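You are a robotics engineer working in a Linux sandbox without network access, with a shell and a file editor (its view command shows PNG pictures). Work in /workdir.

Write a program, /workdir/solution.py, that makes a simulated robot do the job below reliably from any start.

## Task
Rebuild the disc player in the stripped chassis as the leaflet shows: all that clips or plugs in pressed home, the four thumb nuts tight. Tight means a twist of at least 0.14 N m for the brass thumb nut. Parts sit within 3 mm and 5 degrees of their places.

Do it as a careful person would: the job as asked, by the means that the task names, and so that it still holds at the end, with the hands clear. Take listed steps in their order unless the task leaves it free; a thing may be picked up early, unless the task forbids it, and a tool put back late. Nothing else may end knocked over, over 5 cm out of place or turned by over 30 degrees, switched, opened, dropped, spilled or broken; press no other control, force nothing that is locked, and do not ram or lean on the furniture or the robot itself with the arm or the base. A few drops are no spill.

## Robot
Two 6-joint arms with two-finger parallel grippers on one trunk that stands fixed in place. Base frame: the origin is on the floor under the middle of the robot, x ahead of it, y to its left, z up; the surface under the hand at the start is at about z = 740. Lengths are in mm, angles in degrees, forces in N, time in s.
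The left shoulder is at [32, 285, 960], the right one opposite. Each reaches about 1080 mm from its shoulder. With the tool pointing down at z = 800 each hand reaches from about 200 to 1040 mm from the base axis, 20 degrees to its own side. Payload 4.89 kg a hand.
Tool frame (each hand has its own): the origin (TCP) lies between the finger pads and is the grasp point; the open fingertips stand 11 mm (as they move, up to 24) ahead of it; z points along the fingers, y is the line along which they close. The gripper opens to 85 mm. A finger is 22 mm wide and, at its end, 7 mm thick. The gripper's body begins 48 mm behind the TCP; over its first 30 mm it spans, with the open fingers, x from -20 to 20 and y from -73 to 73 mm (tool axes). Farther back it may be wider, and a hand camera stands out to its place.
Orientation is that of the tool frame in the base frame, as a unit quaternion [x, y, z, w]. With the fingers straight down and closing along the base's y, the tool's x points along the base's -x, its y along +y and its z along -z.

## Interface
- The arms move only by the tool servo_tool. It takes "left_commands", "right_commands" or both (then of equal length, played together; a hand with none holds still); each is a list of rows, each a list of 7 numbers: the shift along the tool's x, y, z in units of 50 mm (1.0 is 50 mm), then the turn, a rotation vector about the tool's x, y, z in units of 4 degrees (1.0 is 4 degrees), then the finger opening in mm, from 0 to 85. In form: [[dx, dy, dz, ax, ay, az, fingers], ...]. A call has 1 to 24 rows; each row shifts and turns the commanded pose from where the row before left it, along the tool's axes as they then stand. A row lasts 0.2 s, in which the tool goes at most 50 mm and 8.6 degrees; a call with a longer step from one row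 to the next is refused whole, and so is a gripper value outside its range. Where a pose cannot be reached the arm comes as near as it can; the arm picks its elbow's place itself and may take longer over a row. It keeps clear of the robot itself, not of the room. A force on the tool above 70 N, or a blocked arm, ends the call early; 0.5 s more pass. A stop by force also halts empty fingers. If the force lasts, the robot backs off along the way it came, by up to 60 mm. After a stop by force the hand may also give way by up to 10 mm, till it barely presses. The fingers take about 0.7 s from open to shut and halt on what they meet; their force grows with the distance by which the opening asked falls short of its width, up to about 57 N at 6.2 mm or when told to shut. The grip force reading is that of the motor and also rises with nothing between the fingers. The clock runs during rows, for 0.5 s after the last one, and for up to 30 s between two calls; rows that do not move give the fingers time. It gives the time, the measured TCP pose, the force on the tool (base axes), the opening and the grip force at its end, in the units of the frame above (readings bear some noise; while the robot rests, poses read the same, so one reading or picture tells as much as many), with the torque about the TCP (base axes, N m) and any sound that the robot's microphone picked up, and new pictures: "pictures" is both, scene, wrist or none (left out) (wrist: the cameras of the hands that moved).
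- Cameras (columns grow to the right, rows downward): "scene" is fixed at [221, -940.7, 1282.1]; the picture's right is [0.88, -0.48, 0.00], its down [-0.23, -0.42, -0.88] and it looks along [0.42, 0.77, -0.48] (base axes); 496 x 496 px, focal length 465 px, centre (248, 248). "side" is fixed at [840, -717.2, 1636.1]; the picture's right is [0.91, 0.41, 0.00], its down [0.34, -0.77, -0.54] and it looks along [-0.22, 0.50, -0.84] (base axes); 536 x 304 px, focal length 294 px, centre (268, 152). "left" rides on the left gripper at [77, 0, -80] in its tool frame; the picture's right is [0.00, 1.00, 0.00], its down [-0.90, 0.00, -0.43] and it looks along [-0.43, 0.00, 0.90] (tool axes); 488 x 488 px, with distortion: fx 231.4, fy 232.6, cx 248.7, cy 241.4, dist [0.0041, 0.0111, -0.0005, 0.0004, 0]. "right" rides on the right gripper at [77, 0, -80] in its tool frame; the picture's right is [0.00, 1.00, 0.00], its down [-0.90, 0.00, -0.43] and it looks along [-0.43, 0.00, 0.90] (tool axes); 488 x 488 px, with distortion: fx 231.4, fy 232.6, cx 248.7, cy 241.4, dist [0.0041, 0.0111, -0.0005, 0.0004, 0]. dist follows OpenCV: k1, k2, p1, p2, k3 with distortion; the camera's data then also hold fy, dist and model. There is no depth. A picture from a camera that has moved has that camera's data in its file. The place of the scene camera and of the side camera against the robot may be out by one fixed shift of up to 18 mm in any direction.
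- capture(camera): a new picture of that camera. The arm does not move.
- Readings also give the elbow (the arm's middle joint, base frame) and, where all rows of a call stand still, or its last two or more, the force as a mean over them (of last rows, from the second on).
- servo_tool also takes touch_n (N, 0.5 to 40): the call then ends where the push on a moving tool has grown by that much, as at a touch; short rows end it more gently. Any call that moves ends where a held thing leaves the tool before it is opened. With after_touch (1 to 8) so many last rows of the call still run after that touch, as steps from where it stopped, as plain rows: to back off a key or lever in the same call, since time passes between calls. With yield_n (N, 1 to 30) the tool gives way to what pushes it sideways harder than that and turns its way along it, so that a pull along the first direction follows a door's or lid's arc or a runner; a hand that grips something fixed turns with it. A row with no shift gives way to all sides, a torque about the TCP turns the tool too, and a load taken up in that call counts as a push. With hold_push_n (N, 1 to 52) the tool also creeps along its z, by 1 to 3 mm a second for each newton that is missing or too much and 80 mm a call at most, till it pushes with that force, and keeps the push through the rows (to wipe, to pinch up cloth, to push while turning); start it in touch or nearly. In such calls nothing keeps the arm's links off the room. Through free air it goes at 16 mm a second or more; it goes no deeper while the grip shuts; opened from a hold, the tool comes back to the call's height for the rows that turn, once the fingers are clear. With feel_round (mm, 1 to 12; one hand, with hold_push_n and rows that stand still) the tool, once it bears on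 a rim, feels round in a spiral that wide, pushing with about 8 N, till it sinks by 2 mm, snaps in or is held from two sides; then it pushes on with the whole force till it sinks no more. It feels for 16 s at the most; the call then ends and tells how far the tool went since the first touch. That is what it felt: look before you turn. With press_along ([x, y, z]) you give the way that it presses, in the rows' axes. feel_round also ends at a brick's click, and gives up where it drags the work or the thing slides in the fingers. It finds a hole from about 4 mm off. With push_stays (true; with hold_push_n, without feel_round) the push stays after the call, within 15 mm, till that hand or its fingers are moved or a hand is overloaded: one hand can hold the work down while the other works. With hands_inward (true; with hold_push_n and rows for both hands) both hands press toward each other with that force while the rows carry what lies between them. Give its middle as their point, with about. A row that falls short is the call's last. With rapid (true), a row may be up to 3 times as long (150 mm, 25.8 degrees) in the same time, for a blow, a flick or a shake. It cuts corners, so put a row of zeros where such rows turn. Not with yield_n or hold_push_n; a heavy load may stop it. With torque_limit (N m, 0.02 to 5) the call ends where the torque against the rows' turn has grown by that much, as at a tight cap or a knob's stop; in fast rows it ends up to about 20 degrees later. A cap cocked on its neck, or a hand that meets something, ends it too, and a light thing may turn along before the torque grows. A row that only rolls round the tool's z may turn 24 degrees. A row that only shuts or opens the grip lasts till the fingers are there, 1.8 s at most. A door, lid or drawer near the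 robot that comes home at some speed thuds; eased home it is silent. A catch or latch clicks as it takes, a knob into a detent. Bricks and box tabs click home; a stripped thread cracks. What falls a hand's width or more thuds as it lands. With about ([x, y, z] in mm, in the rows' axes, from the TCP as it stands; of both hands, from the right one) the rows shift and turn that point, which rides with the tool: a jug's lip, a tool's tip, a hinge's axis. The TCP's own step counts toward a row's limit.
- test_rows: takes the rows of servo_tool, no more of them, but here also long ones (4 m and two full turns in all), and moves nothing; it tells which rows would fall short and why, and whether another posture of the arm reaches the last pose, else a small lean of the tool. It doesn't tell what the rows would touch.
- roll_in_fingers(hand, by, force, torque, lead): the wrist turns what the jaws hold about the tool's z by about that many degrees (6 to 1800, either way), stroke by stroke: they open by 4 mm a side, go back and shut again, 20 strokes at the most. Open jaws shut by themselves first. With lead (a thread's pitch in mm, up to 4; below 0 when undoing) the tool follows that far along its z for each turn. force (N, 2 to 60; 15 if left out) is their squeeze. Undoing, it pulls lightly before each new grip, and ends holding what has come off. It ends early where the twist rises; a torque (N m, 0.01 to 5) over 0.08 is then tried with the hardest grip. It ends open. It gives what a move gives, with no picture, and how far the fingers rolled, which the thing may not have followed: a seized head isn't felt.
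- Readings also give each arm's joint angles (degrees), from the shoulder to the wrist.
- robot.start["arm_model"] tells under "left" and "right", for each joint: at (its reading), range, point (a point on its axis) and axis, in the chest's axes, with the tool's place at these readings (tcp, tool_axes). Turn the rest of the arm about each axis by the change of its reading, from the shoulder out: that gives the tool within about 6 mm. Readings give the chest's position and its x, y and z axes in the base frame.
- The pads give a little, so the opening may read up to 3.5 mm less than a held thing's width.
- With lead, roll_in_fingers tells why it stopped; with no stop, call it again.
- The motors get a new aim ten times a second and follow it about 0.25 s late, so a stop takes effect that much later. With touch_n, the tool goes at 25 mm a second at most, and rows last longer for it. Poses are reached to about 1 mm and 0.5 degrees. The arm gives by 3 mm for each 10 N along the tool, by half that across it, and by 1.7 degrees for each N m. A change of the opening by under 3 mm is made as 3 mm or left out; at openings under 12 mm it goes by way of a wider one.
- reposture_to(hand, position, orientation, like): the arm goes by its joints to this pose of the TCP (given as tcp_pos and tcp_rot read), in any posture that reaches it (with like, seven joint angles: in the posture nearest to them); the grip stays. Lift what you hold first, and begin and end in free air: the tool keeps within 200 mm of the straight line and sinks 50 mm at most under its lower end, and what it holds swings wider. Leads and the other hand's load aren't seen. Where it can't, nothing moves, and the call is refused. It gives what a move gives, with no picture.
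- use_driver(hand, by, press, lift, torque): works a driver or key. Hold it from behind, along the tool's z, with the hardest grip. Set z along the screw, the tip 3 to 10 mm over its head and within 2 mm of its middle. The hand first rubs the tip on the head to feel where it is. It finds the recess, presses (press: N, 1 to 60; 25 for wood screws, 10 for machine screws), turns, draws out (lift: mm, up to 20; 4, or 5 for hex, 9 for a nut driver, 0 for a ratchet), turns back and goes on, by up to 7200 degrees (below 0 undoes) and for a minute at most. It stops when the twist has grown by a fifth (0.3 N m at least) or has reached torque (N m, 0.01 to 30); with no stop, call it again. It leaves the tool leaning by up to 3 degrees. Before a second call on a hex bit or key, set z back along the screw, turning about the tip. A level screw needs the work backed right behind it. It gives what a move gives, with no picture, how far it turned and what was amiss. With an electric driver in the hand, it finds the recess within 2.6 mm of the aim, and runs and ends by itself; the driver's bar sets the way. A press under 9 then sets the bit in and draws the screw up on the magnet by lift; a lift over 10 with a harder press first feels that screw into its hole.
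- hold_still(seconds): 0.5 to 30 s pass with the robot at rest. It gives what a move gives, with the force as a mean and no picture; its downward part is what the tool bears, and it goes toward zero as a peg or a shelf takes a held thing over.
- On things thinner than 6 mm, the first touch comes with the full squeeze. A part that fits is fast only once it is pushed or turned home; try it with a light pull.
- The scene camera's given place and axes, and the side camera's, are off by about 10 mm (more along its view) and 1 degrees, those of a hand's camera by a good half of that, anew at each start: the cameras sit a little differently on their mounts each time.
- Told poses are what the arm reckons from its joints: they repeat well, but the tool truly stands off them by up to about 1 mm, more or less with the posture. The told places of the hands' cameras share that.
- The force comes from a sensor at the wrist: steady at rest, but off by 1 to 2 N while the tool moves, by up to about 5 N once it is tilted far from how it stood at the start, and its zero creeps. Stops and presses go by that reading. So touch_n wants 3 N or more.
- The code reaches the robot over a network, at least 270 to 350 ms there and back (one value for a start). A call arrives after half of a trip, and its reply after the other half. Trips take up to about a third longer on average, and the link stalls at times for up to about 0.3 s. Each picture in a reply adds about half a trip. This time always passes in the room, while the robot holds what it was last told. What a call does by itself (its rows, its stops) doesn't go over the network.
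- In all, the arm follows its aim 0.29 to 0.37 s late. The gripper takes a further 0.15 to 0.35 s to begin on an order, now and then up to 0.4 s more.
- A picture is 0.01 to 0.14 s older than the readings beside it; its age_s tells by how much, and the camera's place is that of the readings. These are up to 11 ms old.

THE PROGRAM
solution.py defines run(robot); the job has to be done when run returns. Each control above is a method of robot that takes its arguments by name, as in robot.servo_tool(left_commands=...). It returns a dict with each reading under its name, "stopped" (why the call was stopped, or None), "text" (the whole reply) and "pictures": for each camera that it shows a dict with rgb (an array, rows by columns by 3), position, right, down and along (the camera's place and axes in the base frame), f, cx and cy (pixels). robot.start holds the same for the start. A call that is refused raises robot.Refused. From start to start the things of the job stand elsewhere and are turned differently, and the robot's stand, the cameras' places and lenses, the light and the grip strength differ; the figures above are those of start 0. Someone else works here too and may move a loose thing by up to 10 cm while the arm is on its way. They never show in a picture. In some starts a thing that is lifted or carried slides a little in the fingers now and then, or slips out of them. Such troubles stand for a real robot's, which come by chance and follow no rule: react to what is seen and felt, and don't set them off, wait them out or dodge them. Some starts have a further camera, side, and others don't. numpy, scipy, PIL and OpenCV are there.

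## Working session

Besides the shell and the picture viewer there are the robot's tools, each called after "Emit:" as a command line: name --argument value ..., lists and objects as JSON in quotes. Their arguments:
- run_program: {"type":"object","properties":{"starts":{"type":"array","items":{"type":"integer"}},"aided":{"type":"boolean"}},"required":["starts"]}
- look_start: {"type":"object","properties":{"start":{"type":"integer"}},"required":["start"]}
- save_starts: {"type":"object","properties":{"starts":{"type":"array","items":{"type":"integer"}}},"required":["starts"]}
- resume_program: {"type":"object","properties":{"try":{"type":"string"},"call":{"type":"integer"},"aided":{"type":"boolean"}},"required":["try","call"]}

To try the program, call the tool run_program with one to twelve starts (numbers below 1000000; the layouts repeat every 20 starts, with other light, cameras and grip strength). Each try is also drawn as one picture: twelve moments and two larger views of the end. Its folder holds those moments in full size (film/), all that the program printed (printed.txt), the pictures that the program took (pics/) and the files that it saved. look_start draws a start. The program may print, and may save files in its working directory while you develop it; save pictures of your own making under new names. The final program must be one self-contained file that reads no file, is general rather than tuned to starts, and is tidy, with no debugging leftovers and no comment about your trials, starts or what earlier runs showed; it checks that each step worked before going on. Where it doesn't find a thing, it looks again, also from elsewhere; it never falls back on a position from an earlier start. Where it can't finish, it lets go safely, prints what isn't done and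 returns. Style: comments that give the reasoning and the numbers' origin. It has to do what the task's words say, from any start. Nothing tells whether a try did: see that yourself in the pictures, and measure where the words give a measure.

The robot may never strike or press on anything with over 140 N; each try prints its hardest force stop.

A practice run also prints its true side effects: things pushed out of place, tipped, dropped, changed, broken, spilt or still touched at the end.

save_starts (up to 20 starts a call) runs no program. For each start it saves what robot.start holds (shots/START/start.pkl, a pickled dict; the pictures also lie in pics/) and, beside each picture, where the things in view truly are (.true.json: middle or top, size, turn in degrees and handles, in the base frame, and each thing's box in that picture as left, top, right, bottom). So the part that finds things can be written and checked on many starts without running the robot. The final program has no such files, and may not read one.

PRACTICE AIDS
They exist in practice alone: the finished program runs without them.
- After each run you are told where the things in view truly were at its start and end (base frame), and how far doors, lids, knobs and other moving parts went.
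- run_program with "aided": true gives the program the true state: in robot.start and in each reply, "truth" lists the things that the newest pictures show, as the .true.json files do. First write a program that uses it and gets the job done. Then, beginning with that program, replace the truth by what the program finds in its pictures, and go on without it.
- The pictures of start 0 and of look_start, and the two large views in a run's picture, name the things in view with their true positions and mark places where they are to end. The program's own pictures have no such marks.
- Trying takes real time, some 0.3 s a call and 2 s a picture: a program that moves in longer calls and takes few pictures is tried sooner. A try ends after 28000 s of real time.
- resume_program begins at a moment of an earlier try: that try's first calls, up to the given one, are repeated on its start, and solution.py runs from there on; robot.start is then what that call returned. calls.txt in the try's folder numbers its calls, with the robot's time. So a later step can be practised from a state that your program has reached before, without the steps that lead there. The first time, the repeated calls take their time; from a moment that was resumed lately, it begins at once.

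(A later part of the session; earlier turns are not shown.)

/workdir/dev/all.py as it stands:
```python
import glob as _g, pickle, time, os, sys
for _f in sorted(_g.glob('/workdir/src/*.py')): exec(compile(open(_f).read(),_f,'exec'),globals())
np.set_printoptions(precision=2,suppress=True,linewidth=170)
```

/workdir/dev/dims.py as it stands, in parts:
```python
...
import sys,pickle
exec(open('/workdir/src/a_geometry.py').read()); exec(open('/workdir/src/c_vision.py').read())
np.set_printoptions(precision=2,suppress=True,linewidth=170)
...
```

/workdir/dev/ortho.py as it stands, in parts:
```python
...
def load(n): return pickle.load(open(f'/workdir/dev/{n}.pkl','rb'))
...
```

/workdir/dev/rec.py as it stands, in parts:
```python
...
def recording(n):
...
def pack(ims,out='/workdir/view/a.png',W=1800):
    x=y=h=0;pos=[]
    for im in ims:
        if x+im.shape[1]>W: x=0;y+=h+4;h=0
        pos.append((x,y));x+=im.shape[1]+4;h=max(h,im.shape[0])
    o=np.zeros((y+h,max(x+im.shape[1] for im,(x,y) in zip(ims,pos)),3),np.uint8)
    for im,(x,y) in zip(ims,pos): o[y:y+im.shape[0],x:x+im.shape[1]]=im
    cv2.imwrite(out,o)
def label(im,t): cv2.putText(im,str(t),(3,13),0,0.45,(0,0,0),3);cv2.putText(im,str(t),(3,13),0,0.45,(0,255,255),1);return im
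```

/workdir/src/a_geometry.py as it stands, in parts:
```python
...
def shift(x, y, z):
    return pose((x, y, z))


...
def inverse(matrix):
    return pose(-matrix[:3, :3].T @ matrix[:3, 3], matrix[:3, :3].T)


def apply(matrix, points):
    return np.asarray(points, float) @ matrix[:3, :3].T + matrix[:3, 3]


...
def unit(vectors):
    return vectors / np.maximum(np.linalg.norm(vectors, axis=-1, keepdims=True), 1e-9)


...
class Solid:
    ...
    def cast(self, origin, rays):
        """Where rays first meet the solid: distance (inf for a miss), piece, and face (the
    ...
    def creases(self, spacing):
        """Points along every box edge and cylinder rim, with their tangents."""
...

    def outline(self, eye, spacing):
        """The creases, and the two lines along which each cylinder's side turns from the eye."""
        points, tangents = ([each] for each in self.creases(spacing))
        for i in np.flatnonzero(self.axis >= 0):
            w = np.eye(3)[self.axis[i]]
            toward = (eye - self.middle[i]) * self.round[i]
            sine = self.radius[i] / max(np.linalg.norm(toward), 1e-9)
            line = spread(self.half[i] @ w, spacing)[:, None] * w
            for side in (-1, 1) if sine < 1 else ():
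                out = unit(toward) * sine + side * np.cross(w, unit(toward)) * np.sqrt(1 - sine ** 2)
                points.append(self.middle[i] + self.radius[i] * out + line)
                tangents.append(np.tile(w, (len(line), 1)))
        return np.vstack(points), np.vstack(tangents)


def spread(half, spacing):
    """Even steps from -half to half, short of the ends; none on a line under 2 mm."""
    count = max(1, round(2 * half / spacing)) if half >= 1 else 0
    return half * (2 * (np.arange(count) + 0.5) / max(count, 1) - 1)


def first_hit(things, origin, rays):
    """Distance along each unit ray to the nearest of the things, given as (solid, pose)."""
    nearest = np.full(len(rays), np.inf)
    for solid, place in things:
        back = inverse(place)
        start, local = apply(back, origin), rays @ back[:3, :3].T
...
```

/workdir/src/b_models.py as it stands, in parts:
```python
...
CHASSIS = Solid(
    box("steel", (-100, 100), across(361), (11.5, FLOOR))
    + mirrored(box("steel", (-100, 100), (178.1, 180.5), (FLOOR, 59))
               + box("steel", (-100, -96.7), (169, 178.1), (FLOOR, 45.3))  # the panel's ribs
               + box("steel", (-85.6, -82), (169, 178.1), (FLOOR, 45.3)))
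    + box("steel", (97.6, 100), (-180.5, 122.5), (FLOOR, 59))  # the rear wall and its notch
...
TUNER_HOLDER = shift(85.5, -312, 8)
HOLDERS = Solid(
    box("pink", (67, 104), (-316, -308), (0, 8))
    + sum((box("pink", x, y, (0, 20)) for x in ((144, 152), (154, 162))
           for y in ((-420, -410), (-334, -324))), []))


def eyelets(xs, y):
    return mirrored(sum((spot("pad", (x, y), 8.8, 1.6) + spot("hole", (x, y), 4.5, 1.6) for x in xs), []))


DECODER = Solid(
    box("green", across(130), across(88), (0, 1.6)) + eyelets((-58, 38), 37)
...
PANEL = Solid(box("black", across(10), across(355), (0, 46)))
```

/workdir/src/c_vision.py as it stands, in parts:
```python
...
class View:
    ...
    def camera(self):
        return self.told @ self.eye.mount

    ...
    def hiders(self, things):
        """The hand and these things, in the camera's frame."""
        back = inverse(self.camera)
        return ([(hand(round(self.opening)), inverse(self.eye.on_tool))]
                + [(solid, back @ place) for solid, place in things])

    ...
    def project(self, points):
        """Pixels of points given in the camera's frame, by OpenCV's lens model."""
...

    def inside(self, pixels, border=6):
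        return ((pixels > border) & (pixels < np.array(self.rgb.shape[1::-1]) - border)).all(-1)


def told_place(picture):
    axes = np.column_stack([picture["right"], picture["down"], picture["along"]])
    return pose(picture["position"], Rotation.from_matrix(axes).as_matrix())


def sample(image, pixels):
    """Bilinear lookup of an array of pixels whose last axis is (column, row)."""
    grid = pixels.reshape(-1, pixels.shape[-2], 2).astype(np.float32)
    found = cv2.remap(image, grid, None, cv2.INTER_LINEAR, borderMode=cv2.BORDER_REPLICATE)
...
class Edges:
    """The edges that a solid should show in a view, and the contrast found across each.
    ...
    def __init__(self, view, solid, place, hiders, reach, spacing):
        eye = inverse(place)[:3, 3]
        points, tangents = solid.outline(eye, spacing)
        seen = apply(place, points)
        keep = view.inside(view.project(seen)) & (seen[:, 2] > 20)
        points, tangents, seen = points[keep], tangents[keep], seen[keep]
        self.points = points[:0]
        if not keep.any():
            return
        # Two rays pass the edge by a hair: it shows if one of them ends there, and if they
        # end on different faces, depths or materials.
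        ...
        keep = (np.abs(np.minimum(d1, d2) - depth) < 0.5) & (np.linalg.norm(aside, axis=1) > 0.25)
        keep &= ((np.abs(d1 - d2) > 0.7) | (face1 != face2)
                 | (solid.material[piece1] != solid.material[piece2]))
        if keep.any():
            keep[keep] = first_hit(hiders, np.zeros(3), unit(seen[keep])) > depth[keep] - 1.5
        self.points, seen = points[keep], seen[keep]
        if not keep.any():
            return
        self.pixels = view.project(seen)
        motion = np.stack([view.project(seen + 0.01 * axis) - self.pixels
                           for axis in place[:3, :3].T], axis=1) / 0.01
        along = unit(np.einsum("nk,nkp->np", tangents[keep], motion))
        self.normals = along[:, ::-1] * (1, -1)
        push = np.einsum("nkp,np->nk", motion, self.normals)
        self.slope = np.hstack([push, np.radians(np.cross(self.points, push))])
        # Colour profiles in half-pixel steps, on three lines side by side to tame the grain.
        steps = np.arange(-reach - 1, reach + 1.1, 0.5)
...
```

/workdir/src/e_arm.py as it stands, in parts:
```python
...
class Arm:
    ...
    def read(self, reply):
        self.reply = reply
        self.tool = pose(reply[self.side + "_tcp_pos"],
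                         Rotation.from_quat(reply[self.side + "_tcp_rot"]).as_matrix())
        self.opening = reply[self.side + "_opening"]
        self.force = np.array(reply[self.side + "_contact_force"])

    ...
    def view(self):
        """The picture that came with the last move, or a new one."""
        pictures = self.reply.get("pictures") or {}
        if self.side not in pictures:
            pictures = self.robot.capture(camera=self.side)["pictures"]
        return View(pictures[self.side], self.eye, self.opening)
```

View /workdir/view/a.png

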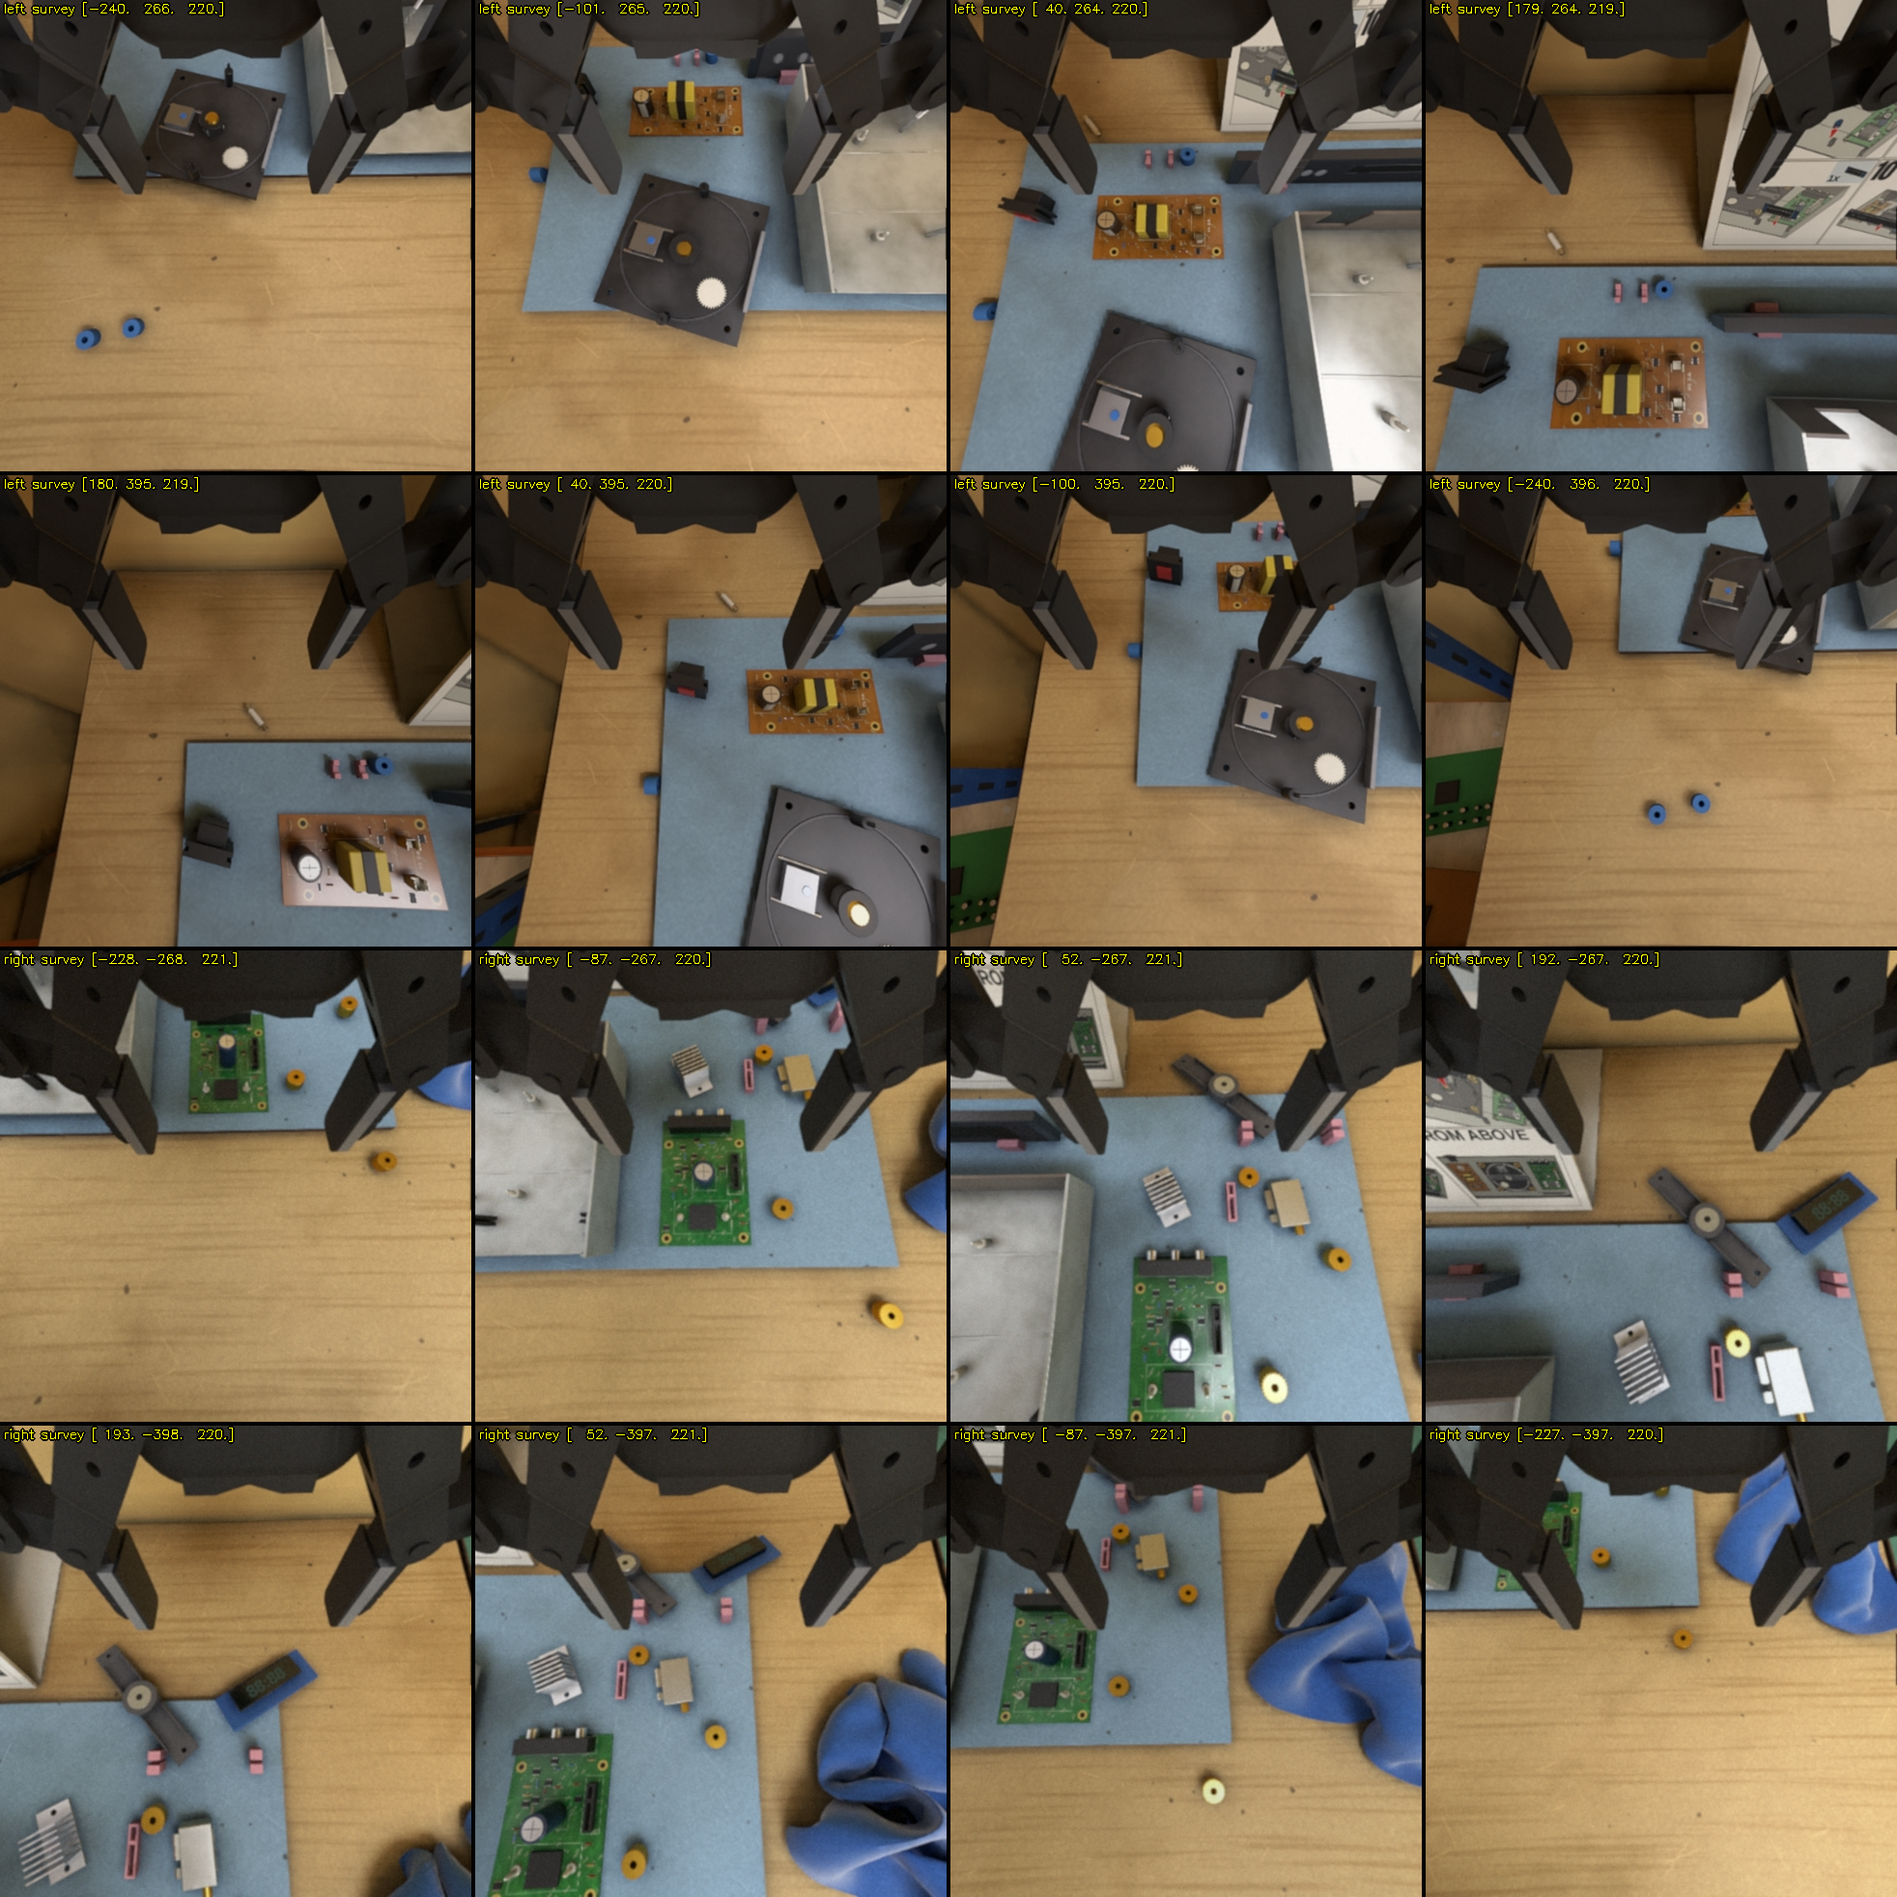

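```bash
cd /workdir && cat > dev/t_odd.py <<'E'
import pickle,numpy as np
T={}
for n in range(20,40):
    D=pickle.load(open(f'/workdir/data/s{n}.pkl','rb'));C=np.array([*D['C'][:2],748])
    T[n]=dict(C=C,truth=D['truth'])
    s=''
    for t in D['truth']:
        k=t['name'].split()[-1] if 'board' not in t['name'] else t['name'].split()[1]
        if 'switch' in t['name']:k='switch'
        if 'tuner' in t['name']:k='tuner'
        if t['tilt'] or k in('tuner','display','fuse'): s+=f" {k}({','.join(str(int(x)) for x in np.array(t['centre'])-C)}|y{t['yaw']:.0f} t{t['tilt']})"
    print(n,C[:2],len(D['truth']),s)
pickle.dump(T,open('/workdir/data/truth.pkl','wb'))
E
python dev/t_odd.py
```

```text
20 [577. -75.] 19  damper(25,449,-1|y-180 t90) display(217,-430,3|y-58 t97) fuse(231,372,-5|y-143 t135) tuner(78,-363,6|y167 t90) bridge(207,-310,7|y43 t8)
21 [577. -75.] 16  display(202,-430,5|y41 t90) fuse(223,284,-5|y-44 t158) tuner(35,-314,6|y-110 t90)
22 [577. -25.] 16  display(180,-431,5|y54 t90) fuse(149,432,3|y62 t1) tuner(96,-361,6|y85 t90)
23 [627. -25.] 17  damper(49,454,-1|y50 t90) display(177,-382,5|y-17 t90) fuse(175,343,3|y-2 t0) tuner(91,-340,6|y-45 t90)
24 [627. -75.] 17  switch(190,451,10|y-179 t24) damper(-105,449,-1|y180 t90) damper(103,448,1|y19 t37) display(74,-414,5|y131 t90) fuse(108,400,3|y-82 t0) tuner(121,-330,6|y95 t90)
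25 [677. -25.] 18  display(198,-430,5|y-143 t90) fuse(171,335,3|y-4 t0) tuner(-107,-358,6|y162 t90)
26 [627. -25.] 18  damper(-111,452,-1|y0 t90) damper(215,325,-1|y90 t90) display(149,-372,18|y-90 t1) fuse(215,252,-5|y-114 t22) tuner(79,-290,7|y63 t95)
27 [577. -75.] 18  switch(216,418,11|y72 t19) display(200,-412,5|y-102 t90) fuse(217,252,-5|y-118 t112) tuner(69,-348,6|y179 t90) nut(-124,-437,0|y115 t23)
28 [627.  25.] 17  switch(45,449,12|y-103 t21) display(118,-408,5|y82 t90) fuse(217,363,-5|y-100 t135) tuner(101,-334,6|y151 t90) nut(31,-450,1|y179 t90)
29 [727.  25.] 19  damper(184,451,-1|y1 t90) display(209,-383,4|y135 t84) fuse(194,302,3|y-81 t0) tuner(89,-312,18|y-90 t0)
30 [727. -75.] 19  display(147,-221,5|y-84 t90) fuse(170,365,3|y-2 t0) tuner(32,-330,6|y165 t90) nut(-123,-431,0|y-124 t24) bridge(215,-336,4|y83 t16) damper(173,448,-1|y2 t90)
31 [677.  75.] 20  damper(17,449,1|y161 t34) damper(125,452,-1|y-1 t90) display(212,-428,4|y50 t83) tuner(89,-312,18|y-90 t0) fuse(199,400,3|y44 t1)
32 [577.  25.] 17  display(213,-402,4|y-116 t99) fuse(180,290,11|y-90 t0) tuner(82,-347,6|y-4 t90)
33 [727.  25.] 18  display(183,-445,4|y86 t89) fuse(41,433,3|y127 t1) tuner(89,-312,18|y-90 t0)
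34 [627.  75.] 17  switch(63,453,11|y42 t15) display(127,-402,5|y-119 t90) fuse(16,345,3|y87 t0) tuner(-8,-333,6|y-23 t90)
35 [577.  25.] 16  display(149,-372,18|y-90 t1) fuse(44,424,3|y63 t0) tuner(102,-293,7|y82 t95)
36 [677.  75.] 17  display(149,-372,18|y-90 t1) fuse(219,215,-5|y-142 t68) tuner(110,-254,6|y102 t90) nut(-123,-394,1|y160 t44)
37 [577.  25.] 17  switch(215,423,11|y57 t19) damper(-12,456,-1|y168 t90) display(186,-379,5|y13 t90) fuse(188,236,3|y87 t0) tuner(6,-360,6|y98 t90)
38 [627. -25.] 18  switch(219,383,11|y-48 t15) damper(66,449,1|y173 t41) display(189,-394,5|y125 t90) fuse(53,426,3|y177 t0) tuner(15,-348,6|y-146 t90) nut(34,-452,1|y-175 t90)
39 [677.  75.] 16  display(111,-394,5|y32 t90) fuse(168,380,3|y-96 t0) tuner(16,-379,6|y-136 t90)
```

```bash
cd /workdir && python - <<'E'
import re
s=open('src/a_geometry.py').read()
old=s[s.index("    def outline(self, eye, spacing):"):s.index("def spread(half")]
new='''    def outline(self, eye, spacing):
        """Points on the edges that show from an eye, with their tangents: creases, and the two
        lines along which each cylinder's side turns away."""
        points, tangents = ([each] for each in self.creases(spacing))
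        for i in np.flatnonzero(self.axis >= 0):
            w = np.eye(3)[self.axis[i]]
            toward = (eye - self.middle[i]) * self.round[i]
            sine = self.radius[i] / max(np.linalg.norm(toward), 1e-9)
            line = spread(self.half[i] @ w, spacing)[:, None] * w
            for side in (-1, 1) if sine < 1 else ():
                out = unit(toward) * sine + side * np.cross(w, unit(toward)) * np.sqrt(1 - sine ** 2)
                points.append(self.middle[i] + self.radius[i] * out + line)
                tangents.append(np.tile(w, (len(line), 1)))
        points, tangents = np.vstack(points), np.vstack(tangents)
        # Two rays pass the edge by a hair: it shows if one of them ends there, and if they
        # end on different faces, depths or materials.
        depth, aside = np.linalg.norm(points - eye, axis=1), np.cross(unit(points - eye), tangents)
        (d1, piece1, face1), (d2, piece2, face2) = (
            self.cast(eye, unit(points + side * 0.004 * unit(aside) - eye)) for side in (-1, 1))
        d1, d2 = np.minimum(d1, 1e4), np.minimum(d2, 1e4)
        keep = (np.abs(np.minimum(d1, d2) - depth) < 0.5) & (np.linalg.norm(aside, axis=1) > 0.25)
        keep &= (np.abs(d1 - d2) > 0.7) | (face1 != face2) | (self.material[piece1] != self.material[piece2])
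        return points[keep], tangents[keep]


'''
s=s.replace(old,new);open('src/a_geometry.py','w').write(s)
s=open('src/c_vision.py').read()
old=s[s.index("        eye = inverse(place)[:3, 3]\n"):s.index("        self.pixels = view.project(seen)")]
new='''        points, tangents = solid.outline(inverse(place)[:3, 3], spacing)
        seen = apply(place, points)
        keep = view.shows(seen, hiders)
        self.points, seen = points[keep], seen[keep]
        if not keep.any():
            return
'''
s=s.replace(old,new)
old=s[s.index("    def inside(self"):s.index("def told_place")]
new='''    def inside(self, pixels, border=6):
        return ((pixels > border) & (pixels < np.array(self.rgb.shape[1::-1]) - border)).all(-1)

    def shows(self, points, hiders):
        """Which of these points, given in the camera's frame, are in the picture and not hidden."""
        keep = self.inside(self.project(points)) & (points[:, 2] > 20)
        keep[keep] = (first_hit(hiders, np.zeros(3), unit(points[keep]))
                      > np.linalg.norm(points[keep], axis=1) - 1.5)
        return keep


'''
s=s.replace(old,new);open('src/c_vision.py','w').write(s)
E
cat > dev/t_hold.py <<'E'
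exec(open('/workdir/dev/rec.py').read())
ims=[]
for n,h,pt in[(32,'left',(180,290,5)),(20,'left',(180,290,5)),(20,'left',(157,150,10)),(20,'right',(157,-80,10)),(26,'right',(79,-290,5)),(35,'right',(102,-293,5))]:
    D,E,V=recording(n);p=apply(D['frame'],pt);c=[]
    for v in V['left']+V['right']:
        q=apply(inverse(v.camera),[p])
        if v.shows(q,v.hiders([(CHASSIS,D['frame'])]))[0]: c.append((np.linalg.norm(q),v,v.project(q)[0]))
    for d,v,px in sorted(c,key=lambda e:e[0])[:5]:
        r=int(231*45/d);im=cv2.getRectSubPix(v.rgb,(2*r,2*r),tuple(px))[::-1,::-1,::-1]
        ims.append(label(cv2.resize(im,(300,300),interpolation=cv2.INTER_CUBIC),f'{n} {(v.camera[:3,3]-D["frame"][:3,3]).round()}'))
pack(ims,W=1530)
E
python dev/t_hold.py
```

```text
(no output)
```

View /workdir/view/a.png

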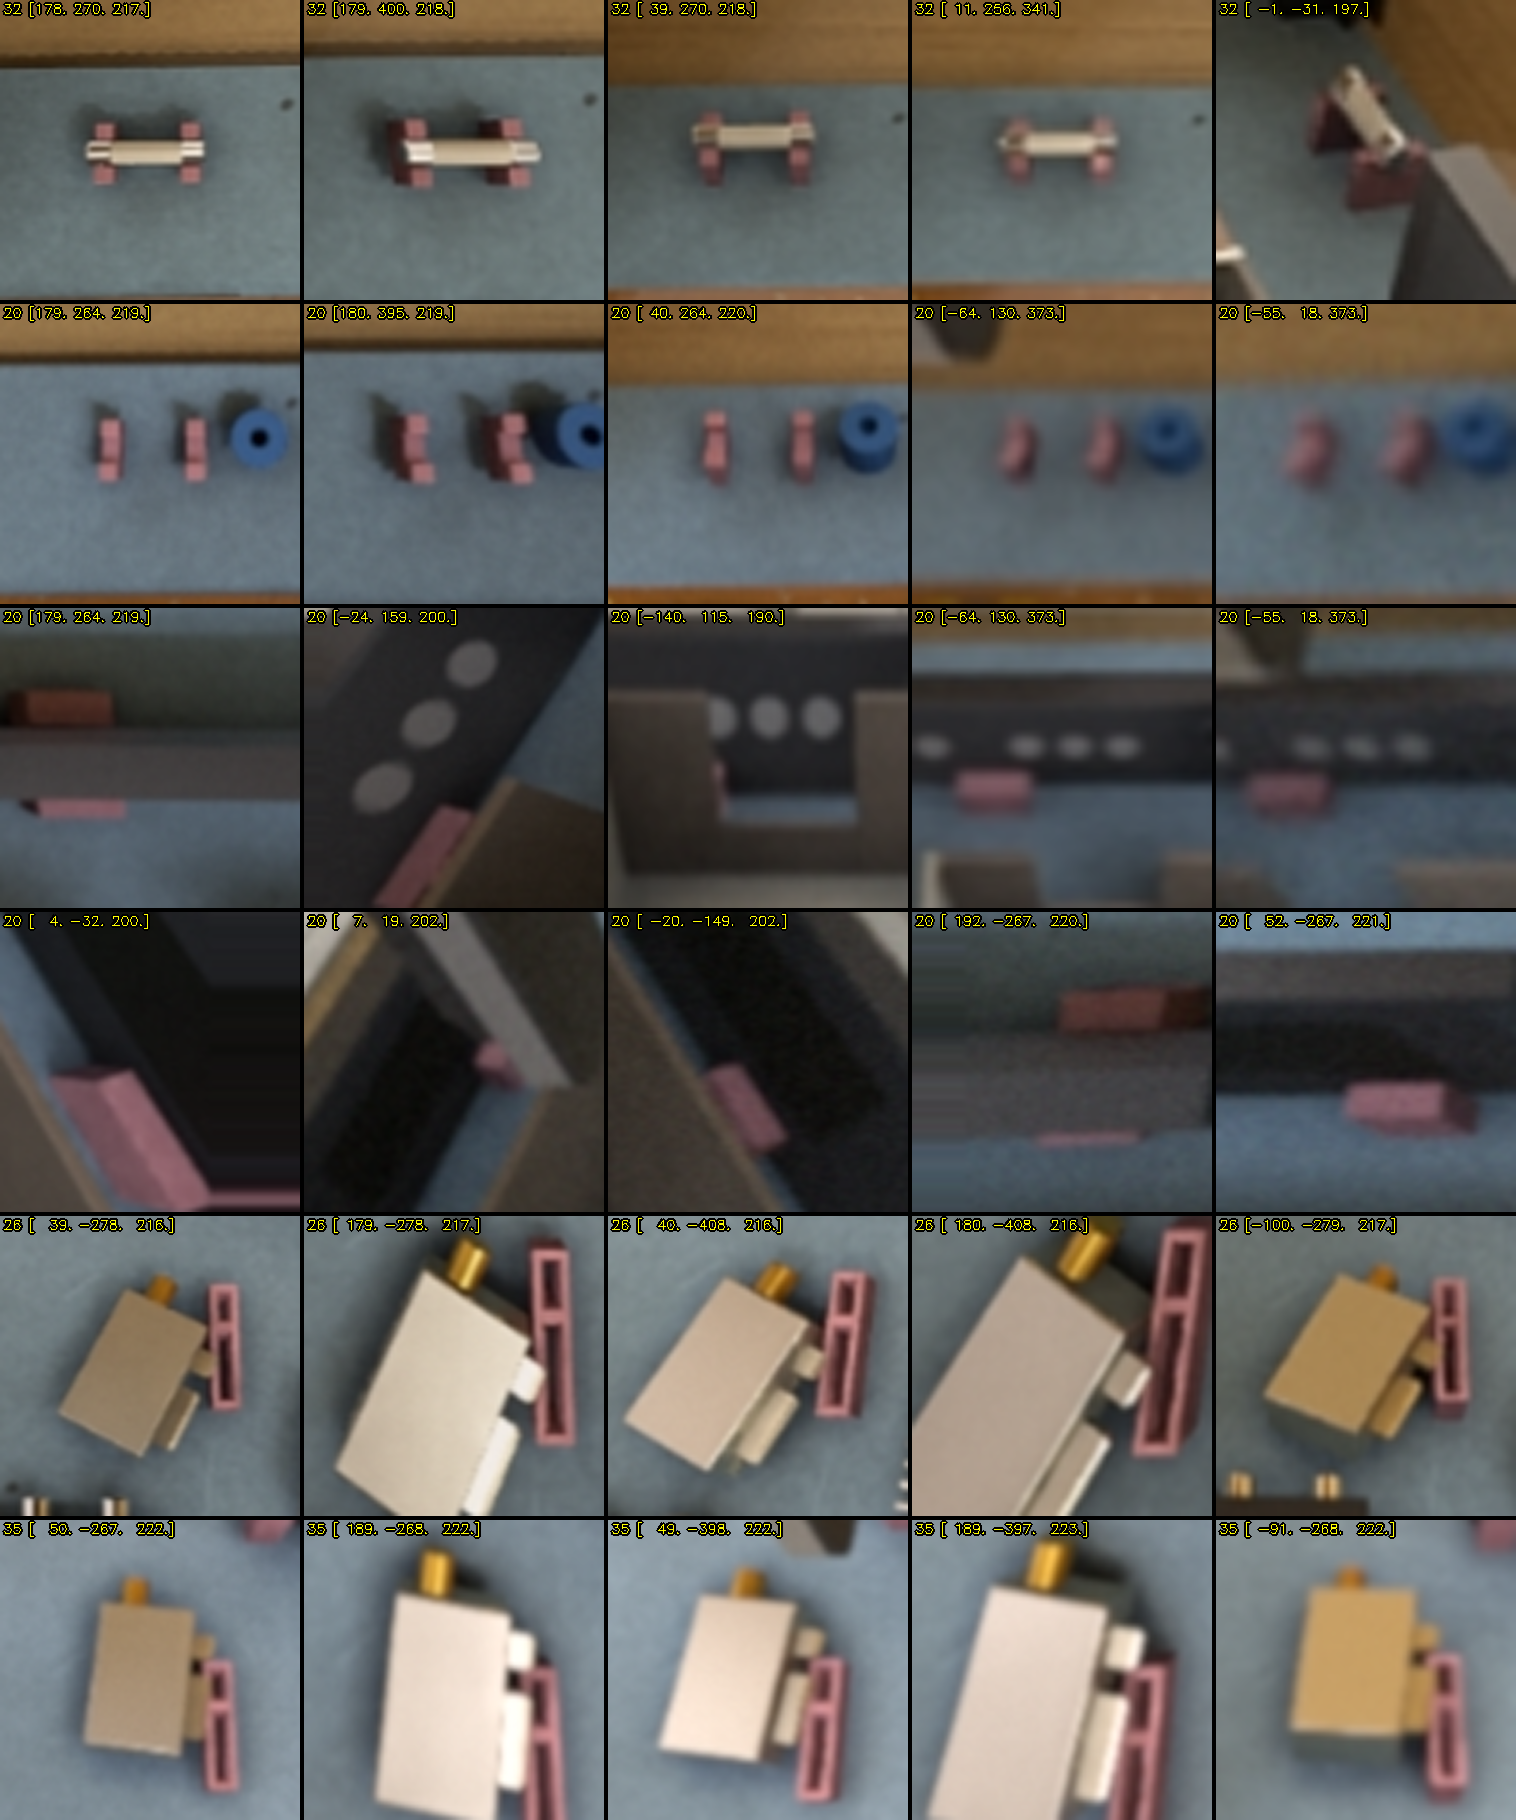

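```bash
cd /workdir && python - <<'E'
s=open('src/b_models.py').read()
old=s[s.index("HOLDERS = Solid("):s.index("def eyelets")]
new='''HOLDERS = Solid(
    box("pink", (67, 104), (-316, -308), (0, 8))  # for the tuner
    + sum((box("pink", x, y, (0, 20)) for x in ((144, 152), (154, 162))  # the display
           for y in ((-420, -410), (-334, -324))), [])
    + sum((box("pink", x, y, (0, 14)) for x in ((143.5, 151.5), (162.5, 170.5))  # the panel
           for y in ((-102, -78), (158, 182))), [])
    + sum((box("pink", x, y, (0, top)) for x, top in (((171, 176), 14), ((176, 184), 8), ((184, 189), 14))
           for y in ((275.5, 280.5), (299.5, 304.5))), []))  # and the fuse


'''
s=s.replace(old,new);open('src/b_models.py','w').write(s)
E
cat > dev/t_hold2.py <<'E'
exec(open('/workdir/dev/rec.py').read())
ims=[]
for n,h,pt in[(20,'left',(180,290,5)),(20,'left',(157,170,10)),(20,'right',(157,-90,10)),(21,'right',(153,-372,10))]:
    D,E,V=recording(n);F=D['frame'];p=apply(F,pt);c=[]
    for v in V['left']+V['right']:
        q=apply(inverse(v.camera),[p])
        if v.shows(q,v.hiders([(CHASSIS,F)]))[0]: c.append((np.linalg.norm(q),v,v.project(q)[0]))
    for d,v,px in sorted(c,key=lambda e:e[0])[:5]:
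        r=int(231*(35 if n==20 else 70)/d);im=cv2.getRectSubPix(v.rgb,(2*r+1,2*r+1),tuple(px))[:,:,::-1];k=340/(2*r+1)
        im=cv2.resize(im,(340,340),interpolation=cv2.INTER_CUBIC)
        for S,T in[(HOLDERS,F),(PANEL,F@shift(157,40,0))]:
            e=Edges(v,S,inverse(v.camera)@T,v.hiders([(CHASSIS,F),(PANEL,F@shift(157,40,0))]),2,1.5)
            for q in ((e.pixels-px+r+.5)*k-.5 if len(e) else []): cv2.circle(im,tuple(np.rint(q*8).astype(int).tolist()),7,(0,255,0),-1,cv2.LINE_AA,3)
        ims.append(label(np.ascontiguousarray(im[::-1,::-1]),f'{n} {(v.camera[:3,3]-D["frame"][:3,3]).round()}'))
pack(ims,W=1730)
E
python dev/t_hold2.py
```

```text
(no output)
```

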